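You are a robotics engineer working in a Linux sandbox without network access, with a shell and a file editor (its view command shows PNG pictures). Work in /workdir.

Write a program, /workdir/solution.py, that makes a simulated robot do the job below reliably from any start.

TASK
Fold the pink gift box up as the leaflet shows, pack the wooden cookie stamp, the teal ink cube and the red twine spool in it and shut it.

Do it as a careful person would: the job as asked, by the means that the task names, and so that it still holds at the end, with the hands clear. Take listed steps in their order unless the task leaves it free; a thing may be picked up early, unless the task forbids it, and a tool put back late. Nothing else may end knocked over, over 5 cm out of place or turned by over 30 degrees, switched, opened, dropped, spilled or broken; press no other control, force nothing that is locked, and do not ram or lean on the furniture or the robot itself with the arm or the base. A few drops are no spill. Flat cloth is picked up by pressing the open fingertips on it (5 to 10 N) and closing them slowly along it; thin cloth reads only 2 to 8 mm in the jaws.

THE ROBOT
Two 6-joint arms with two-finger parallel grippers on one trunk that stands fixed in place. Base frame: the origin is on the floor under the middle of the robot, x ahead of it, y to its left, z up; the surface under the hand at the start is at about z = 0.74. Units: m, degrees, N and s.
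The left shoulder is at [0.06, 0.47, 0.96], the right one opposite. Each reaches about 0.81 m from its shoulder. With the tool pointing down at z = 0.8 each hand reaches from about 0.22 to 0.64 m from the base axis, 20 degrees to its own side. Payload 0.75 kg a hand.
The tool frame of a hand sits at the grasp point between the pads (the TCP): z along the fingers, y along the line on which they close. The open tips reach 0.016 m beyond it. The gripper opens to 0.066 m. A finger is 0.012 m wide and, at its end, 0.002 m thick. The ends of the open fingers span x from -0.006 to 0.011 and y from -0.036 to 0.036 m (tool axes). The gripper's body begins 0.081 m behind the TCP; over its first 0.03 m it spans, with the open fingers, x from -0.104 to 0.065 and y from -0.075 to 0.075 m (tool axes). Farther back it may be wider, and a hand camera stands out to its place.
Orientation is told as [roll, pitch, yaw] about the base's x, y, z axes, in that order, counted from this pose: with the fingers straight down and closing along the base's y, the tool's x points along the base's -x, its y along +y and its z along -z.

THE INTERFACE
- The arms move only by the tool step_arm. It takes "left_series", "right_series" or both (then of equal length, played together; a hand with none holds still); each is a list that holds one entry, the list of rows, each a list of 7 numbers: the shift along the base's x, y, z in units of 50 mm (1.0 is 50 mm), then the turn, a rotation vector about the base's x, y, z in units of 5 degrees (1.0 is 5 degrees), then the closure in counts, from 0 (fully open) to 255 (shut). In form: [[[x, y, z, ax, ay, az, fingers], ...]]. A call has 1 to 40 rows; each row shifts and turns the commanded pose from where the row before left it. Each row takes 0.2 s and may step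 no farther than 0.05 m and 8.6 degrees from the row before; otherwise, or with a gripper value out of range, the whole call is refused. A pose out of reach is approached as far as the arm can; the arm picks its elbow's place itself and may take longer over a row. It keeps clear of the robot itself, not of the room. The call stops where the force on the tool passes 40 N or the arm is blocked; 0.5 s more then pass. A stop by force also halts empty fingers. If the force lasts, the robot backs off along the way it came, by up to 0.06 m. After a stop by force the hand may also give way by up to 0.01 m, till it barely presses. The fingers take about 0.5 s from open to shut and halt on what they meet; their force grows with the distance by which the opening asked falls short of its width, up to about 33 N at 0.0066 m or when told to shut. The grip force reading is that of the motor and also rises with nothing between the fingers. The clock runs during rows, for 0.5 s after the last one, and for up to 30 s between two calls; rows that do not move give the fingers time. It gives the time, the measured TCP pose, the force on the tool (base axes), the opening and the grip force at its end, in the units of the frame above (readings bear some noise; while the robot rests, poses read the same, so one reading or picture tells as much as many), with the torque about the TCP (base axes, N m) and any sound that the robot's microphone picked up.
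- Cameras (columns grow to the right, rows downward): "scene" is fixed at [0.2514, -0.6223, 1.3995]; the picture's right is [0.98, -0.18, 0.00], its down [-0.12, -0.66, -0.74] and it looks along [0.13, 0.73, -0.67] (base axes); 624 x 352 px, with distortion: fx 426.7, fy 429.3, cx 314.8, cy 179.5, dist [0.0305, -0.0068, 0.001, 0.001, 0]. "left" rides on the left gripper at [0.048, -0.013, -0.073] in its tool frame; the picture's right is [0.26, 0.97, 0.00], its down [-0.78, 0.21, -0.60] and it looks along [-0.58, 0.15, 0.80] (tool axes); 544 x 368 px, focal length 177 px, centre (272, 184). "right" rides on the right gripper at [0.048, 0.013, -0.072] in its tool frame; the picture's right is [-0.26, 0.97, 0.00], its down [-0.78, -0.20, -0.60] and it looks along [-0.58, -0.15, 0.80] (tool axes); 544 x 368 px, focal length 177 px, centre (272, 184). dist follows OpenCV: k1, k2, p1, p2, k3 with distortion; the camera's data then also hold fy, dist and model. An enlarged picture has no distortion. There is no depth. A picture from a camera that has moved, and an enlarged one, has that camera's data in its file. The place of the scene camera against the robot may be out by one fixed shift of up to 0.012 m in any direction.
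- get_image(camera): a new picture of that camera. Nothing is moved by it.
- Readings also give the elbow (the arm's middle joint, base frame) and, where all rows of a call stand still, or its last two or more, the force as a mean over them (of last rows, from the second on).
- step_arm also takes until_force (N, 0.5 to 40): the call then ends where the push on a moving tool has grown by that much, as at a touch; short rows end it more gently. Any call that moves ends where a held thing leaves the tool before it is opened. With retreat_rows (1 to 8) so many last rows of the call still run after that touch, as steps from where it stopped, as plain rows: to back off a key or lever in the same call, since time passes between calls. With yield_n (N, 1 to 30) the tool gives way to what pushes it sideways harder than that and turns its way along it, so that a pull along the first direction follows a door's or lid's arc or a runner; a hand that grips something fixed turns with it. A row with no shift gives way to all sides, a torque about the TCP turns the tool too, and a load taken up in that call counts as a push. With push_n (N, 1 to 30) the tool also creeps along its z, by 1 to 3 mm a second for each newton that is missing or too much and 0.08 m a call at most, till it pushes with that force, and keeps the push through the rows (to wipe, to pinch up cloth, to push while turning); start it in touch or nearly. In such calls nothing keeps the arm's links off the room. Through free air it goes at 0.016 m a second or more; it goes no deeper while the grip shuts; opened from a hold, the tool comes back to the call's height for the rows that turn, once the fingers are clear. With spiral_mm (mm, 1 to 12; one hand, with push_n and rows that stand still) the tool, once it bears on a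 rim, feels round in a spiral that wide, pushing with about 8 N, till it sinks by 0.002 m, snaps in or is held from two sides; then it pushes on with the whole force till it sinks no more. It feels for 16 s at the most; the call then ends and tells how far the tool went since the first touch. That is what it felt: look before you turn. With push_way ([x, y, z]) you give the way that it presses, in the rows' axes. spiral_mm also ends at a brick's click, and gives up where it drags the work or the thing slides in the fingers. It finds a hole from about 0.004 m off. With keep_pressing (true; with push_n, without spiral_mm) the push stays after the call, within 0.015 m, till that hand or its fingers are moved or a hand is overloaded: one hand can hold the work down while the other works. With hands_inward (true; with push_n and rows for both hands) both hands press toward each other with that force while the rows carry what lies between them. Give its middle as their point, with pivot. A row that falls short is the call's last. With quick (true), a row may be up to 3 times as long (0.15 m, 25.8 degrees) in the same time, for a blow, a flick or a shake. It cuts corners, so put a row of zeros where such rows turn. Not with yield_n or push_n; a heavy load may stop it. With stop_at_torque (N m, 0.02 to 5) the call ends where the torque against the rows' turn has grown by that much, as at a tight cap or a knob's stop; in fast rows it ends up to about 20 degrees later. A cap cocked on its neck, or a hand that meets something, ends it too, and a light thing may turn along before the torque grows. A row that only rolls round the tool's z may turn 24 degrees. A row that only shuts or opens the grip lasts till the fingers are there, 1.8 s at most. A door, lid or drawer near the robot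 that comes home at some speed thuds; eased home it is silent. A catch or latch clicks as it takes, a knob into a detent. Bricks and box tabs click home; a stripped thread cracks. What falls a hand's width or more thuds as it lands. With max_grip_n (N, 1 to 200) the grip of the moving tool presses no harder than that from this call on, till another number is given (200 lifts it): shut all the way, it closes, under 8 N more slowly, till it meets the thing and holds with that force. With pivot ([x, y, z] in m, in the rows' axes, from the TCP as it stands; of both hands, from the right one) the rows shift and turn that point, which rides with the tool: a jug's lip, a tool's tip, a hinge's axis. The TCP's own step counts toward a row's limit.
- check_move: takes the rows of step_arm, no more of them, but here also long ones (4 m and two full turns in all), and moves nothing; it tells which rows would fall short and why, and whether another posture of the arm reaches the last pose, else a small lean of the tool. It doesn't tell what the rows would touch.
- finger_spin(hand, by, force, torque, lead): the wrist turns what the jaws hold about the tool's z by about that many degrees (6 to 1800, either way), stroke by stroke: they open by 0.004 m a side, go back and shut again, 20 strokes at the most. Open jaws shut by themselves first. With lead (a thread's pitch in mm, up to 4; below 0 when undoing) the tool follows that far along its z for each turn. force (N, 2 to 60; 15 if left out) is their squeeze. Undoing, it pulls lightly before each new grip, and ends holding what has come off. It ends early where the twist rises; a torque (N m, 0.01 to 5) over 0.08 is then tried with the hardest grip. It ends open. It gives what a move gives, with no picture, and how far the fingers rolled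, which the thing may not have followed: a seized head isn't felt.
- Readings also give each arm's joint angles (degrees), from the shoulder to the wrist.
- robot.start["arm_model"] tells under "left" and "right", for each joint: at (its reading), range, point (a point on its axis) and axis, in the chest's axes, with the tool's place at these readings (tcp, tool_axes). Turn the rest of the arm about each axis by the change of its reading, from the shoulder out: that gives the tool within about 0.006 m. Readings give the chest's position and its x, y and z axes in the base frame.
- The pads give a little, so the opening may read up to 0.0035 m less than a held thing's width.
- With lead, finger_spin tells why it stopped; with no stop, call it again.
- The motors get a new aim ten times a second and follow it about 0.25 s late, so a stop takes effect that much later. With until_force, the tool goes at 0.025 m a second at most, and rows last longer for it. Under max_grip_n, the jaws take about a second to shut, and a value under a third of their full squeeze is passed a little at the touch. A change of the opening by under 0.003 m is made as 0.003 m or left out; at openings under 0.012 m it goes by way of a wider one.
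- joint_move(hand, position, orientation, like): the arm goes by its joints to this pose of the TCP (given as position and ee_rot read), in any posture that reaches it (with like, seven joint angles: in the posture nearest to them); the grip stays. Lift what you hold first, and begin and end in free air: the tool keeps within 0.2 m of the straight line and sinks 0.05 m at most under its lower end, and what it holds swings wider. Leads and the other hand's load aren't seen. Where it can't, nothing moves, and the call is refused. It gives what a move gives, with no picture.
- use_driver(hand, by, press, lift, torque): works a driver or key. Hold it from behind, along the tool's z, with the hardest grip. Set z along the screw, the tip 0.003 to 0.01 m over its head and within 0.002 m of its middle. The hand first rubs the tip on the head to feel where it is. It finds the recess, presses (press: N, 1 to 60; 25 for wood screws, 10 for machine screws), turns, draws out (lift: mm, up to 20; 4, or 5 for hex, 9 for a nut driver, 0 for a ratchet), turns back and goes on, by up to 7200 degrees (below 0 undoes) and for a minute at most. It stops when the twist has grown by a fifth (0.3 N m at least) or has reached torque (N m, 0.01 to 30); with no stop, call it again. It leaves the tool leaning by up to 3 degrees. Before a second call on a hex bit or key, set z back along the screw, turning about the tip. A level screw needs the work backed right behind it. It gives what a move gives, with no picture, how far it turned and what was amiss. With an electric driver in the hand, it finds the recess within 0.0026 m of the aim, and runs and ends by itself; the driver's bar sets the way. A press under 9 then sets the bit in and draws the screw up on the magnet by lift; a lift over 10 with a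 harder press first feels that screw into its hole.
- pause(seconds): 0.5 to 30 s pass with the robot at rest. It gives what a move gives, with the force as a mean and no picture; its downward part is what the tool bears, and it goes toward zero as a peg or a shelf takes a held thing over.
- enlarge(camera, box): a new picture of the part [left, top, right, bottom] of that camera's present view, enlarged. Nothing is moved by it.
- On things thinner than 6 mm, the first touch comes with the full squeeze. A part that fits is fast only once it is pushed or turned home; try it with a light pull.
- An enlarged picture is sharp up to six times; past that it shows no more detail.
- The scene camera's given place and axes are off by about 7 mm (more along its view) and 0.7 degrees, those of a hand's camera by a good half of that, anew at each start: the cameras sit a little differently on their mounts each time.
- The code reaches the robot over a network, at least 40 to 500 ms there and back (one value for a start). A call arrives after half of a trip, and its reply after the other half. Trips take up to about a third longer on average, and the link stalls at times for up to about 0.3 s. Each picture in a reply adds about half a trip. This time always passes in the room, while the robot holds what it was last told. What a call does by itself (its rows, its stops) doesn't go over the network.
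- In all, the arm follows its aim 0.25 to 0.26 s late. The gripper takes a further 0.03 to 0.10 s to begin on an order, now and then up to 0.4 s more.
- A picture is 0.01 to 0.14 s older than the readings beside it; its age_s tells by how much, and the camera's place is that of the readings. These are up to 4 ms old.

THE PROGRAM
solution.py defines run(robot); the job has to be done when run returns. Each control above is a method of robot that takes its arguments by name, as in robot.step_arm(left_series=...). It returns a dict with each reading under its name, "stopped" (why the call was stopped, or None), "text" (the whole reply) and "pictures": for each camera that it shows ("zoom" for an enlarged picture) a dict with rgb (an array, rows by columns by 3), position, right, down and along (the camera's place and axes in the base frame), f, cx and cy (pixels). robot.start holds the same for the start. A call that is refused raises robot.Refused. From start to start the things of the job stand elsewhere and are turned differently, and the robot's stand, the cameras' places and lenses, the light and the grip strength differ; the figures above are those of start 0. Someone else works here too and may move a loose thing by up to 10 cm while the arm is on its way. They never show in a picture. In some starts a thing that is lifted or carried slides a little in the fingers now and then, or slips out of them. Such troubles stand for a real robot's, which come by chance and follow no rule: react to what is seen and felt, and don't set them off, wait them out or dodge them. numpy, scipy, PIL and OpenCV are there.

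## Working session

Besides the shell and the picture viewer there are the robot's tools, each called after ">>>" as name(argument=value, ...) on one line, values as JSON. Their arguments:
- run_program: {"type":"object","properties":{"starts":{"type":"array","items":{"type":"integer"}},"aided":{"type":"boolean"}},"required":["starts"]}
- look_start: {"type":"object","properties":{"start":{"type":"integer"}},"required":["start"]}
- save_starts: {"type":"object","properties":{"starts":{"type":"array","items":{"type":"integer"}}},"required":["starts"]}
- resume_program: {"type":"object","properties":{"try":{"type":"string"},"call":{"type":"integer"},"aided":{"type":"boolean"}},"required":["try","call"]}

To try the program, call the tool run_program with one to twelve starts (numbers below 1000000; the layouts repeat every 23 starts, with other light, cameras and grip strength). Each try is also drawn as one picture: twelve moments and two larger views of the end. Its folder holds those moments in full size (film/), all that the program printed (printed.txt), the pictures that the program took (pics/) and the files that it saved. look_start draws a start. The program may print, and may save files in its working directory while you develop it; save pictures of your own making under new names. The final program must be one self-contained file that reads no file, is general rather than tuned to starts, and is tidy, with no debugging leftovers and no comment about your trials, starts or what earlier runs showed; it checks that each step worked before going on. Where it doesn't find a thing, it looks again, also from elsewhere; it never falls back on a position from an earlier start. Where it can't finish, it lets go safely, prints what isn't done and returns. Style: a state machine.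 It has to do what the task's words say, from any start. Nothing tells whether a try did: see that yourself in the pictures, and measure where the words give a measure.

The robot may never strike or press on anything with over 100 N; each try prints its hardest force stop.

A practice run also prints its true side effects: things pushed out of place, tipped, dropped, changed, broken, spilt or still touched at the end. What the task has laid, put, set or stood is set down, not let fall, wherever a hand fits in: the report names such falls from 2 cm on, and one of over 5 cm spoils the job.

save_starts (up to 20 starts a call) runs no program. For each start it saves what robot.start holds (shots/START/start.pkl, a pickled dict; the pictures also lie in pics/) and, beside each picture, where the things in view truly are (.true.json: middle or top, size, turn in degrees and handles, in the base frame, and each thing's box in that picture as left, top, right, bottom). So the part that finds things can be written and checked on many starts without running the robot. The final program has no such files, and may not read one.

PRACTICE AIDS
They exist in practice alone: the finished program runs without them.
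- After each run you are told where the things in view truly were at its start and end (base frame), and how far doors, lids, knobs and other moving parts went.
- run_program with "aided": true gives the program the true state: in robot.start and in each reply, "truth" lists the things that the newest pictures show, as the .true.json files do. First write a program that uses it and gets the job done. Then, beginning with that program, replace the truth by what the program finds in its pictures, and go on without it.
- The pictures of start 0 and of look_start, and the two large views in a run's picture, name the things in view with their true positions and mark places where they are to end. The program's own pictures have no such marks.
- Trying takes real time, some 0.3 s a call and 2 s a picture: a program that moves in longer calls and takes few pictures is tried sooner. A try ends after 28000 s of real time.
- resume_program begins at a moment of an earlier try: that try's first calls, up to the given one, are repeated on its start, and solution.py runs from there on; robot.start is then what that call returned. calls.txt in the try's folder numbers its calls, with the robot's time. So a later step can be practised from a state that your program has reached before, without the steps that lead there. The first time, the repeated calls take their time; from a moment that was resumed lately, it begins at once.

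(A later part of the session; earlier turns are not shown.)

>>> resume_program(try="037_start16", call=73, aided=true)

```text
start 16: the program ran to its end; ended at 279 s after 77 calls; force stops 0; side effects: gift box lid is still touched; picture: runs/058_start16/film.png
truly, at the start (base frame, m): pink gift box middle [0.382, 0.183, 0.741], turned -91.0 degrees; wooden cookie stamp middle [0.462, -0.18, 0.753], turned 105.0 degrees; pink gift box inside top [0.386, 0.183, 0.743], turned -91.0 degrees; teal ink cube middle [0.389, -0.199, 0.753], turned 105.0 degrees; red twine spool middle [0.317, -0.219, 0.753], turned 105.0 degrees; pink gift box front wall middle [0.292, 0.184, 0.741], turned to 0.0 degrees (shut 90.0, open 0.0); narrow kit tray middle [0.389, -0.199, 0.745], turned 105.0 degrees; pink gift box right front ear middle [0.292, 0.068, 0.741], turned to -0.0 degrees (shut 90.0, open 0.0); pink gift box right outer wall middle [0.381, 0.058, 0.741], turned to -0.0 degrees (shut 90.0, open 0.0); pink gift box right wall top middle [0.38, 0.023, 0.741], turned to 0.0 degrees (shut 90.0, open 0.0); pink gift box back wall middle [0.473, 0.182, 0.741], turned to -0.0 degrees (shut 90.0, open 0.0); pink gift box left front ear middle [0.294, 0.3, 0.741], turned to -0.0 degrees (shut 90.0, open 0.0); pink gift box right inner wall middle [0.38, -0.011, 0.741], turned to 0.0 degrees (shut 90.0, open 0.0); pink gift box right back ear middle [0.47, 0.066, 0.741], turned to 0.0 degrees (shut 90.0, open 0.0); pink gift box left outer wall middle [0.383, 0.308, 0.741], turned to -0.0 degrees (shut 90.0, open 0.0); pink gift box left wall top middle [0.384, 0.343, 0.741], turned to 0.0 degrees (shut 90.0, open 0.0)
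truly, at the end (base frame, m): pink gift box middle [0.415, 0.209, 0.741], turned -123.0 degrees; wooden cookie stamp middle [0.462, -0.18, 0.753], turned 105.0 degrees; pink gift box inside top [0.418, 0.206, 0.743], turned -123.0 degrees; teal ink cube middle [0.389, -0.199, 0.753], turned 105.0 degrees; red twine spool middle [0.317, -0.219, 0.753], turned 105.0 degrees; pink gift box right lid wing middle [0.37, 0.112, 0.845], turned to 0.0 degrees (shut 90.0, open 0.0); pink gift box lid middle [0.427, 0.201, 0.845], turned to -42.1 degrees (shut 90.0, open 0.0); pink gift box right back ear middle [0.384, 0.09, 0.764], turned to -0.7 degrees (shut 90.0, open 0.0); pink gift box back wall middle [0.446, 0.189, 0.764], turned to 133.5 degrees (shut 90.0, open 0.0); pink gift box tuck flap middle [0.425, 0.202, 0.93], turned to 0.1 degrees (shut 90.0, open 0.0); pink gift box right outer wall middle [0.347, 0.103, 0.742], turned to 0.2 degrees (shut 90.0, open 0.0); pink gift box front wall middle [0.339, 0.257, 0.749], turned to 14.0 degrees (shut 90.0, open 0.0); pink gift box right wall top middle [0.329, 0.074, 0.742], turned to -0.1 degrees (shut 90.0, open 0.0); pink gift box right front ear middle [0.278, 0.158, 0.749], turned to 0.8 degrees (shut 90.0, open 0.0); pink gift box right inner wall middle [0.31, 0.045, 0.742], turned to 0.0 degrees (shut 90.0, open 0.0); pink gift box left lid wing middle [0.484, 0.289, 0.845], turned to -2.9 degrees (shut 90.0, open 0.0)
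truly, parts that move: pink gift box front wall turns from 90 (shut) to 0 (open) degrees: 0 at the start, 0 to 32.6 on the way, 14 at the end; pink gift box right front ear turns from 90 (shut) to 0 (open) degrees: -0 at the start, -0 to 1.1 on the way, 0.8 at the end; pink gift box right outer wall turns from 90 (shut) to 0 (open) degrees: -0 at the start, -0.1 to 0.5 on the way, 0.2 at the end; pink gift box right wall top turns from 90 (shut) to 0 (open) degrees: 0 at the start, -0.3 to 0 on the way, -0.1 at the end; pink gift box back wall turns from 90 (shut) to 0 (open) degrees: -0 at the start, -0.1 to 136.1 on the way, 133.5 at the end; pink gift box left front ear turns from 90 (shut) to 0 (open) degrees: -0 at the start, -0 to 0.2 on the way, 0.2 at the end; pink gift box right inner wall turns from 90 (shut) to 0 (open) degrees: 0 at the start, 0 to 0.3 on the way, 0 at the end; pink gift box right back ear turns from 90 (shut) to 0 (open) degrees: 0 at the start, -2.4 to 0 on the way, -0.7 at the end
[75] start Lw=22 |331 234 8.1 
  cost 1.1 left ['left wing'] post 0.02 (d0.43 pitch53 slack21) left inner/d405@18:-0 table/d405@18:1 stand/rail@18:10
True
[90] back Lw=-3 |329 234 8.6 
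[104] carried B=76 |368 240 -32.0 
[115] ('lid', 0.0018) B=86 lid=3 |369 240 -32.4 
True
[130] pinch F=8 B=87 |369 240 -32.4 
True
[142] pinch F=14 lid=1 |369 241 -32.2 
[150] front B=134 lid=-42 |414 207 -32.7
```

```bash
cd /workdir; wc -l src/*.py dev/*.py; cat solution.py
```

```text
   85 src/a_geometry.py
  160 src/b_arm.py
  115 src/c_blank.py
  116 src/d_vision.py
  254 src/e_motion.py
  475 src/f_moves.py
    7 dev/at.py
    8 dev/calls.py
   14 dev/contact.py
   34 dev/dry.py
  157 dev/dv.py
    8 dev/errs.py
   86 dev/geo.py
   84 dev/lab.py
    7 dev/parts.py
    7 dev/show.py
   41 dev/stations.py
   44 dev/vis0.py
 1702 total
import sys; sys.path.insert(0,'/workdir/dev')
from dv import *
def run(robot):
    R,B,E=resume(37,73,robot); see=Eye(R,B,E['G']); D=np.array([1,1,np.pi/180])
    try:
        L,Rt=B.left,B.right; F=(.368,.245,-32)*D; G=(.352,.245,-62)*D; L.astray=Rt.astray=False
        car=see('start',('scene','left'),True)
        print(raise_back_wall(B,car)); see.expect=car.bent({'back':75,'left wing':0}); car=see('back',ALL,True)
        B.move(Rt,[raised(Rt.target,.05)]); B.park(Rt,car)
        carry(B,car,[F]); see.expect=Carton(F,car.angles); car=see('carried',ALL)
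        hold=grip_lid(B,car,'right'); see.expect=car.bent({'back':90}); car=see(('lid',Rt.gap),ALL)
        for k in range(2):
            print(pinch_up(B,car,'front',62.7,-15,22)); see.expect=car.bent({'front':12}); car=see('pinch',('scene','left'))
        hook_front_wall(B,car); see.expect=car.bent({'front':88,'left front ear':-30,'right front ear':-30}); car=see('front',ALL)
        if car.angles['front']<70: return
        for end in('back','front'):
            push_ear(B,L,car,'left',end); see.expect=car.bent({f'left {end} ear':85}); car=see('ear',ALL)
        curl_side(B,hold,car,'left'); see.expect=car.bent({'left outer':50,'left top':23}); car=see('curled',ALL)
        B.park(L,car); hold.shift(car.place,G,12); see.expect=Carton(G,car.angles); car=see('turned',ALL)
        print(roll_side(B,car,'left'),B.clicks); see('rolled',ALL,True)
    finally: R.save()
```

```bash
cd /workdir; cat src/f_moves.py
```

```text
def leaning(heading, lean):
    """Direction from the fingertips to the wrist."""
    return turn(Z, heading) @ turn(Y, lean) @ Z


def hand_at(place, point, wrist, closing, finger=0.0):
    """Tip frame for a point (mm) and directions in a frame; finger is that point's offset on the closing line."""
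    axes = tool_axes(-np.asarray(wrist, float), np.asarray(closing, float))
    return place @ frame(np.asarray(point, float) * MM, axes) @ frame([0, -finger, 0])


def raised(pose, height):
    return frame(height * Z) @ pose


def pinching(carton, name, along, hand, lean, gap, x, height=0.0):
    """One fingertip stands on the card at a flap's crease, the other lies outward of it."""
    height += 1.5 + 2 * np.sin(np.radians(max(-lean, 0)))
    return Stance(hand_at(carton.crease(name), (x, along, height), leaning(0, lean), hand * X, -hand * gap / 2), gap)


def pinch_courses(carton, name, length, along, roll):
    x = max(length * np.cos(np.radians(carton.angles[name])) - 63.3, -5)
    for hand in (1, -1):
        steps = [(2, x, 45), (2, x + 3, 25), (2, x + 1, 5), (2, x, 5), (2, x, 0), (-roll / 2, x, 0), (-roll, x, 0)]
        yield [pinching(carton, name, along, hand, lean, OPEN_GAP, x, height) for lean, x, height in steps]


def pinch_up(body, carton, name, length, along, roll):
    """Lift a flap a little: the outer fingertip pinches its edge, and the hand rolls in about the inner one."""
    arm, crease, load = body.left, carton.crease(name), -24 * Z
    course = body.travel(arm, pinch_courses(carton, name, length, along, roll), carton, list(PANELS))
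    hand = np.sign(course[0].pose[:3, 1] @ crease[:3, 0])
    body.go({arm: course[1:3]}, 0.08)
    body.go({arm: course[3:4]}, 0.1)
    body.settle(arm)
    body.go({arm: course[4:5]}, 0.02)
    body.press(arm, load)
    body.squeeze(arm, 0, 6, max_grip_n=6)
    gap = arm.gap
    x = (apply(inverse(crease), arm.pose[:3, 3])[0] - gap / 2) / MM
    rolling = [pinching(carton, name, along, hand, -lean, gap, x).pose for lean in (0, 2, *np.linspace(4, roll, 6))]
    body.move(arm, rolling, 0.05, push=load)
    body.call("pause", seconds=3)
    held = arm.gap > 0.04
    body.squeeze(arm, OPEN_GAP, 3)
    body.move(arm, [raised(arm.target, 0.003), pinching(carton, name, along, hand, 0, OPEN_GAP, x + 4, 45).pose])
    return held


def backed(pose, distance):
    return pose @ frame([0, 0, -distance])


def hook_courses(carton, top=170):
    """One fingertip comes down behind the lifted front wall, hooks it and folds it far over."""
    rest = carton.angles["front"]
    for along, hand in product((25, 0), (1, -1)):
        def hooking(tip, lean=6, gap=OPEN_GAP):
            return Stance(hand_at(carton.crease("front"), np.add(tip, (0, along, 0)), leaning(0, lean), hand * X,
                                  hand * gap / 2), gap)

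        def lifting(angle):
            """The wall's edge keeps its place on the pad, where it could not slide."""
            return hooking((59.5 - angle / 30) * slope(angle) - (60 * np.sin(np.radians(rest)) - 2) * leaning(0, 6))

        over = [hooking(turn(Y, -angle) @ [46, 0, -2.5], lean, gap)
                for angle, lean, gap in np.linspace((85, 8, 0.06), (top, 19, 0.026), 8)]
        yield Course(start=[hooking((70, 0, 50))], near=[hooking((68, 0, 2))],
                     lift=[lifting(angle) for angle in np.linspace(rest, 80, 6)], over=over, back=over[-2::-1],
                     leave=[over[0]._replace(pose=raised(over[0].pose, 0.06))])


def flap_courses(carton, side):
    """The open fingertips come down on a flat side."""
    s = sign_of(side)
    for heading, lean, x, hand in product((90, 70, 50, 110), (30, 20), (0, 14), (1, -1)):
        pose = hand_at(carton.base, (x, s * 182, 3), leaning(s * heading, lean), hand * turn(Z, s * heading) @ Y)
        yield [Stance(raised(pose, height), OPEN_GAP) for height in (0.04, 0.006, 0)]


def hold_down(body, carton, side, force=18):
    arm = body.arms[side]
    course = body.travel(arm, flap_courses(carton, side), carton, side_panels_of(side)[:3])
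    body.go({arm: course[1:2]}, 0.1)
    body.go({arm: course[2:]}, 0.02)
    body.press(arm, -force * Z)


def hand_axes(heading, lean, roll):
    """Tool axes for a hand that leans toward a heading; at no roll the fingers close in the plane of the lean."""
    return turn(Z, heading) @ turn(Y, lean) @ turn(Z, roll - 90) @ DOWN


FINGER_EDGES = np.array([(*(finger_size(depth) * turn(Z, angle)[:2, 0]), -depth)
                         for depth in range(0, 60, 2) for angle in range(0, 360, 30)]) * MM


def against(carton, name, point, axes):
    """The shut hand's tip frame over a point (mm) of a flap, with the fingers just touching its outer face."""
    flap = carton.flap(name)
    pose = frame(apply(flap, np.array([*point, 0]) * MM), carton.base[:3, :3] @ axes)
    beyond, height = carton.beside(name, apply(pose, FINGER_EDGES))
    return frame(-flap[:3, 2] * (height[beyond < 0].max() + CARD / 2)) @ pose


def sign_of(side):
    return 1 if side == "left" else -1


def ear_courses(carton, side, end, top=152):
    """The shut fingertips get behind an ear, low down, swing it in (to the ninth stance) and let it come back."""
    name, s = f"{side} {end} ear", sign_of(side)
    point = (45, -15 * np.sign(carton.crease(name)[2, 1]))
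    angles = [*np.linspace(carton.angles[name], top, 7), top - 25, top - 55]
    shares = np.clip(np.array(angles) / top, 0, 1)
    states = [carton.bent({name: angle, end: (1 - k) * carton.angles[end] + k * 92}) for angle, k in zip(angles, shares)]
    choices = {"back": ((62, 75), (110, 128, 146), (32, 40, 48), (24, 36)),
               "front": ((110, 140), (72, 90), (8, 20, 32), (30, 42))}[end]
    for h0, h1, l0, l1, roll, twist in product(*choices, (0, 180), (0, 35, -35)):
        poses = [against(state, name, point, hand_axes(s * (h0 + k * (h1 - h0)), l0 + k * (l1 - l0), roll + twist))
                 for state, k in zip(states, shares)]
        first, last = (frame(-0.012 * states[k].flap(name)[:3, 2]) @ poses[k] for k in (0, -1))
        yield [Stance(pose, 0) for pose in (backed(first, 0.05), first, *poses, backed(last, 0.05))]


def grip_courses(carton, side, along):
    """The fingers come down on the front wall, one on each side."""
    s = sign_of(side)
    for lean in (20, 30):
        pose = hand_at(carton.flap("front"), (33, -s * along, 0), turn(Z, -s * lean) @ X, -s * Z)
        yield [Stance(backed(pose, 0.06), 0.04), Stance(pose, 0.04)]


def slope(angle):
    """Direction in a crease's frame, so many degrees up from outward."""
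    return turn(Y, -angle) @ X


def on_inner(outer, curl, radius, off=1.5):
    """A point (mm, in the outer wall's crease frame) over the inner wall, for two angles of the rolled side."""
    inner = outer + curl
    return 63.1 * slope(outer) + 6.6 * slope(outer + curl / 2) + radius * slope(inner) + off * slope(inner - 90)


def side_stance(carton, side, tip, lean, gap, finger, hand, twist=0):
    """A hand that leans outward over a side, its lower (-1) or upper (1) fingertip at a point."""
    crease, s = carton.crease(side + " outer"), sign_of(side)
    return Stance(hand_at(crease, tip + [0, 14 * s, 0], turn(X, -8 * s) @ leaning(0, lean),
                          hand * turn(Z, twist) @ slope(-lean), -hand * finger * gap / 2), gap)


def curl_courses(carton, side, lean=45, overlap=22):
    """The lower finger slips under a side's raised edge (third stance), then curls the side up and inward."""
    def lifting(outer, curl):
        if outer + curl < 90 - lean:
            return on_inner(outer, curl, 61) - overlap * leaning(0, lean)
        return on_inner(outer, curl, 61 - overlap, 2.5)

    shapes = [(12, 6), (22, 13), (32, 21), (45, 31), (60, 42), (76, 53), (90, 66)]
    tips = np.array([(152, 0, 60), (144, 0, 18), *(lifting(*shape) for shape in shapes)])
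    for hand in (1, -1):
        yield [side_stance(carton, side, tip, lean, OPEN_GAP, -1, hand) for tip in tips]


def roll_courses(carton, side, radius=42):
    """The upper fingertip folds the inner wall over, the lower one backs the outer wall, and they close on both.
    Closing while the hand leans inward keeps the tabs off the floor; leaning further drives them into their slots."""
    outer, curl = carton.angles[side + " outer"], carton.angles[side + " top"] + carton.angles[side + " inner"]
    for first_lean, twist, hand in product((30, 22), (0, 7, -7), (1, -1)):
        def pushing(outer, curl, off=3):
            return side_stance(carton, side, on_inner(outer, curl, radius, off), first_lean, OPEN_GAP, 1, hand, twist)

        def pinching(curl, lean):
            tip = on_inner(90, curl, radius)
            gap = max((2 - tip[0]) / np.cos(np.radians(lean)), ([-1, 0, 64] - tip) @ slope(-lean))
            return side_stance(carton, side, tip, lean, gap * MM, 1, hand, twist)

        first = pushing(outer, curl, 22)
        yield Course(
            start=[first._replace(pose=backed(first.pose, 0.05))], near=[first],
            push=[pushing(*shape) for shape in np.linspace((outer, curl), (90, 85), 6)],
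            fold=[pinching(*shape) for shape in np.linspace((100, first_lean), (145, -12), 6)],
            close=[pinching(*shape) for shape in np.linspace((155, -12), (180, -8), 4)],
            seat=[pinching(180, lean) for lean in (-4, -17)])


def wing_courses(carton, top=144):
    """The stances, stage by stage, in which the left hand raises the back wall by the lifted wing."""
    def swung(angle, straighten=0):
        keys = (0, 45, 70, 105, 135)
        lid, wing = np.interp(angle, keys, (0, 0, 0, 0, -3)), np.interp(angle, keys, (45, 30, 19, 6, 0))
        return carton.bent({"back": angle, "lid": lid, "left wing": -straighten if straighten else wing})

    resting = carton.bent({"back": 78, "lid": 0, "left wing": -3})
    for skew, hand in product((-18, -9, 0), (1, -1)):
        def under(x, z):
            return Stance(hand_at(carton.crease("left wing"), (x, -12, z), leaning(1.1 * skew, 45),
                                  hand * leaning(1.1 * skew, -45), -hand * 0.015), 0.03)

        def holding(state, out=0.0, gap=0.0):
            pose = hand_at(state.flap("left wing"), (36, -12, 0), turn(Z, skew) @ X, hand * Z)
            return Stance(backed(pose, out), gap)

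        yield Course(
            start=[under(80, 50)], down=[under(64, 3)], grip=[under(44, 2), holding(swung(0))],
            swing=[holding(swung(angle)) for angle in np.linspace(9, top, 15)],
            back=[holding(swung(*shape)) for shape in ((130, 4), (115, 10), (100, 16), (85, 20))],
            rest=[holding(resting)], leave=[holding(resting, out, 0.04) for out in (0, 0.04)])


def raise_back_wall(body, carton):
    arm = body.left
    course = body.travel(arm, wing_courses(carton), carton, ["left wing", "lid", "tuck", "back"], 19)
    body.go({arm: course.down}, 0.08)
    body.go({arm: course.grip}, 0.04, max_grip_n=30)
    body.squeeze(arm, 0, 5)
    if arm.gap < 0.0012:
        body.go({arm: course.grip[:1] + course.down + course.start}, 0.06)
        return False
    body.go({arm: course.swing}, 0.06)
    body.call("pause", seconds=5)
    body.go({arm: course.back}, 0.06)
    body.call("pause", seconds=2)
    body.go({arm: course.rest}, 0.06)
    body.squeeze(arm, 0.04, 3)
    body.go({arm: course.leave}, 0.1)
    return True


def hook_front_wall(body, carton):
    """Fold the lifted front wall far over, so that it springs back to upright."""
    arm = body.left
    course = body.travel(arm, hook_courses(carton), carton, ["front", "base", "left front ear", "right front ear"])
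    body.go({arm: course.near}, 0.08)
    body.go({arm: course.lift + course.over}, 0.04)
    body.call("pause", seconds=6)
    body.go({arm: course.back + course.leave}, 0.06)


def drag_courses(carton, places):
    """The upright fingertips come down on the flat left side (third stance) and take the box through some places."""
    for heading in (0, 180):
        poses = [hand_at(lying(*place), (0, 138, 3), Z, turn(Z, heading) @ X) for place in (carton.place, *places)]
        yield [Stance(pose, OPEN_GAP) for pose in (raised(poses[0], 0.04), raised(poses[0], 0.006), *poses)]


def drag(body, carton, places, force=22):
    arm = body.left
    course = body.travel(arm, drag_courses(carton, places), carton, side_panels_of("left")[:3], 3)
    body.go({arm: course[1:2]}, 0.1)
    body.settle(arm)
    body.go({arm: course[2:3]}, 0.02)
    body.press(arm, -force * Z)
    stances = []
    for old, new in zip(course[2:], course[3:]):
        way = (new.pose - old.pose)[:3, 3]
        push = -force * Z + 0.45 * force * way / max(np.linalg.norm(way), 0.005)
        stances += [Stance(blend(old.pose, new.pose, share), OPEN_GAP, push) for share in (0.05, 1)]
    body.go({arm: stances}, 0.05)
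    body.press(arm, -force * Z)
    body.move(arm, [raised(arm.target, 0.003), raised(arm.target, 0.04)])


def push_ear(body, arm, carton, side, end, top=156):
    course = body.travel(arm, ear_courses(carton, side, end, top), carton, [f"{side} {end} ear"])
    body.go({arm: course[1:2]}, 0.08)
    body.settle(arm)
    body.go({arm: course[2:9]}, 0.04)
    body.call("pause", seconds=4)
    body.go({arm: course[9:]}, 0.04)


def lid_courses(carton, side, height):
    """The fingers reach over a wing, one on each face, as far as the lid."""
    s = sign_of(side)
    for pitch, hand in product((10, 22), (1, -1)):
        pose = hand_at(carton.flap("lid"), (height, s * 55, 0), turn(Z, -s * pitch) @ Y * s, hand * Z)
        yield [Stance(backed(pose, 0.1), 0.05), Stance(pose, 0.05)]


def carry_courses(carton, places):
    """The fingers come down over the tuck, grip the lid, draw it upright and slide the box through some places."""
    stops = [carton.place]
    for place in places:
        stops += list(np.linspace(stops[-1], place, int(abs(place[2] - stops[-1][2]) / 0.4) + 2)[1:])
    leant = apply(inverse(carton.base) @ carton.flap("lid"), [0.12, 0, 0])[0] / MM
    for lean, hand in product((0, 22, 45, -22), (1, -1)):
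        def holding(place, x, z, gap=0.0, out=0.0):
            pose = hand_at(lying(*place), (x, 1.2 * lean, z), leaning(90, lean), hand * X)
            return Stance(backed(pose, out), gap)

        yield Course(start=[holding(stops[0], leant, 153, OPEN_GAP, 0.1)], down=[holding(stops[0], leant, 153, OPEN_GAP)],
                     upright=[holding(stops[0], 68, 153, 0.012)],
                     carry=[*(holding(stop, 70, 156) for stop in stops), holding(stops[-1], 70, 153)],
                     leave=[holding(stops[-1], leant, 153, OPEN_GAP, out) for out in (0, 0.1)])


def carry(body, carton, places):
    arm = body.left
    course = body.travel(arm, carry_courses(carton, places), carton, ["lid", "tuck", "left wing", "right wing"], 2)
    body.go({arm: course.down}, 0.08)
    body.go({arm: course.upright}, 0.04)
    body.settle(arm)
    body.squeeze(arm, 0, 6, max_grip_n=30)
    body.go({arm: course.carry}, 0.06)
    body.squeeze(arm, 0.012, 3)
    body.go({arm: course.leave}, 0.1)


class Hold:
    """A hand that grips a panel of the box and keeps it down."""

    def __init__(self, body, arm, carton, panel):
        self.body, self.arm, self.carton, self.panel = body, arm, carton, panel
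        self.grasp = inverse(carton.panel(panel)) @ arm.target

    def pose(self, carton):
        return carton.panel(self.panel) @ self.grasp

    def take(self, poses, force=0, speed=0.05):
        self.body.move(self.arm, poses, speed, gap=0, push=-force * Z)

    def shift(self, old, new, force):
        """Slide the box over the table from one place to another, and bear down on it again."""
        grasp = inverse(lying(*old)) @ self.arm.target
        self.body.press(self.arm, -1 * Z)
        self.take([lying(*place) @ grasp for place in np.linspace(old, new, 5)[1:]], 1)
        self.body.press(self.arm, -force * Z)

    def let_go(self, way):
        self.body.press(self.arm, 0 * Z)
        self.body.squeeze(self.arm, 0.04, 3)
        self.body.move(self.arm, [backed(self.arm.target, way)])


def grip_lid(body, carton, side, height=48):
    """The right hand grips the lid from one side and pulls the back wall upright."""
    arm = body.right
    course = body.travel(arm, lid_courses(carton, side, height), carton, ["lid", side + " wing"])
    body.go({arm: course[1:]}, 0.06)
    body.settle(arm)
    body.squeeze(arm, 0, 7, max_grip_n=30)
    hold = Hold(body, arm, carton, "lid")
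    body.press(arm, -12 * Z)
    angles = np.linspace((carton.angles["back"], carton.angles["lid"]), (92, -3), 4)
    hold.take([hold.pose(carton.bent({"back": back, "lid": lid})) for back, lid in angles], 12, 0.03)
    return hold


def side_panels_of(side):
    return [f"{side} {name}" for name in ("outer", "top", "inner", "front ear", "back ear")]


def curl_side(body, hold, carton, side):
    """The holding hand tips the box so that a side's edge rises; the left hand gets under it and curls it up."""
    arm, s = body.left, sign_of(side)
    course = body.travel(arm, curl_courses(carton, side), carton, side_panels_of(side))
    level, pivot = hold.arm.target, carton.base @ frame([0, -s * 0.0933, 0])
    hold.take([pivot @ frame(axes=turn(X, s * 10)) @ inverse(pivot) @ level], 0, 0.03)
    body.go({arm: course[1:2]}, 0.06)
    body.settle(arm)
    body.go({arm: course[2:3]}, 0.04)
    hold.take([level], 12, 0.03)
    body.go({arm: course[3:]}, 0.04)
    body.call("pause", seconds=4)
    body.go({arm: course[5:-1][::-1]}, 0.05)
    body.move(arm, [frame(carton.base[:3, 1] * s * 0.04 + 0.03 * Z) @ arm.target])


def roll_side(body, carton, side):
    """Fold a side's inner wall over the ears and pinch it home; tells whether its tabs clicked."""
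    arm, clicks = body.left, body.clicks
    course = body.travel(arm, roll_courses(carton, side), carton, side_panels_of(side))
    body.go({arm: course.near}, 0.06)
    body.settle(arm)
    body.go({arm: course.push + course.fold}, 0.04, max_grip_n=200)
    body.go({arm: course.close}, 0.03)
    for force in (8, 14, 20):
        body.squeeze(arm, 0, 4)
        body.go({arm: [course.seat[1]._replace(gap=0, push=-force * Z)]}, 0.02)
        if body.clicks >= clicks + 2:
            break
        body.press(arm, 0 * Z)
        body.go({arm: course.seat[:1]}, 0.03)
    body.press(arm, 0 * Z)
    body.squeeze(arm, 0.035, 3)
    body.move(arm, [course.seat[0].pose, backed(course.seat[0].pose, 0.08)], 0.08)
    return body.clicks > clicks


def rounding(angle, radius, off=0.0):
    """Where (mm, in a crease's frame) a fingertip pushes a flap of the lid, which gives way a little."""
    return turn(Y, -angle) @ [radius, 0, -2.5 - off] + [0, 0, 4 * np.sin(np.radians(max(angle, 0)))]


def round_courses(carton, name, skews, closing, radius=42):
    """One fingertip gets behind a flap of the lid and takes it round, while the other stays behind the lid."""
    crease, rest = carton.crease(name), carton.angles[name]
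    for skew, hand in product(skews, (1, -1)):
        def leading(angle, off=0.0, behind=7):
            tip = rounding(angle, radius, off)
            gap = max(tip[2] + behind, 0) * MM
            return Stance(hand_at(crease, tip, turn(Z, skew) @ X, hand * Z, hand * gap / 2), gap)

        first, last = leading(rest, 16), leading(0.45 * closing[-1], 0, 14)
        yield Course(
            start=[first._replace(pose=backed(first.pose, 0.05))], near=[first],
            push=[leading(angle) for angle in np.linspace(rest, 90, 7)],
            close=[leading(angle, 0, 2) for angle in closing],
            release=[*(leading(angle, 0, 3) for angle in closing[-2::-1]), leading(90, 0, 8), last],
            leave=[last._replace(pose=backed(last.pose, 0.06))])


def approach(body, arm, courses, carton, touched, still=None):
    """Bring a hand exactly to the near stance of the best of some courses, and give that course."""
    course = body.travel(arm, courses, carton, touched, still)
    body.go({arm: course.near}, 0.08)
    body.settle(arm)
    return course


def bend_tuck(body, carton):
    """Crease the tuck no further than leaves it spring to press on the front wall."""
    arm = body.left
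    course = approach(body, arm, round_courses(carton, "tuck", (0, 25, -25), (105, 120)), carton, ["tuck", "lid"], 10)
    body.follow(arm, [course.push[k] for k in (1, 1, 2, 2, 2, 3, 3, 4, 5, 6)] + course.close, 0.04, max_grip_n=200)
    body.call("pause", seconds=4)
    body.go({arm: course.release + course.leave}, 0.06)


def flatten_wing(body, arm, carton, side):
    """Pinch a wing flat on the lid and keep hold of both; gives the course for letting go."""
    name, skews = side + " wing", -sign_of(side) * np.array([0, 15, 30, 45])
    courses = round_courses(carton, name, skews, (105, 120, 135, 150, 165, 178))
    course = approach(body, arm, courses, carton, [name, "lid"], 10)
    body.go({arm: course.push + course.close}, 0.04, max_grip_n=200)
    body.squeeze(arm, 0, 4)
    body.press(body.other(arm), 0 * Z)
    return course


def shut_courses(carton, radius=38):
    """One fingertip takes the tuck round till the wings stop it. The fingers grip the corner between lid and tuck
    and swing it down till the tuck is in; then the one on the lid presses it home."""
    rest = carton.angles["lid"]
    for steep, sideways, hand in product((38, 46), (0, 20, -20), (1, -1)):
        def leaned(place, tip, steep, offset):
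            wrist = turn(slope(90 - steep), sideways) @ slope(-steep)
            return hand_at(place, tip, wrist, hand * slope(90 - steep), hand * offset)

        def leading(angle, off=0.0):
            tip = rounding(angle, radius, off)
            gap = np.clip((tip[2] + 9) * MM / np.cos(np.radians(steep)), 0, OPEN_GAP)
            return Stance(leaned(carton.crease("tuck"), tip, steep, gap / 2), gap)

        corner = turn(Y, -115) @ [radius, 0, -1.5]
        width = (corner[2] + 1.5) / np.cos(np.radians(steep))
        spot = [115, 0, 0] + corner - width * slope(90 - steep)

        def cornering(lid, steep=steep, gap=0.0, force=0.0):
            pose = leaned(carton.bent({"lid": lid}).flap("lid"), spot, steep, -(gap or width * MM) / 2)
            return Stance(pose, gap, -force * Z)

        first, last = leading(carton.angles["tuck"], 14), cornering(90, 90, OPEN_GAP)
        yield Course(
            start=[first._replace(pose=backed(first.pose, 0.05))], near=[first],
            push=[*(leading(angle) for angle in np.linspace(carton.angles["tuck"], 100, 4)),
                  cornering(rest, gap=width * MM + 0.003)],
            swing=[cornering(lid, force=4) for lid in np.linspace(rest, 65, 7)],
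            press=[cornering(67, steep + 10, width * MM + 0.01), cornering(71, steep + 28, OPEN_GAP),
                   cornering(79, 85, OPEN_GAP), last],
            leave=[last._replace(pose=raised(last.pose, 0.06))])
```

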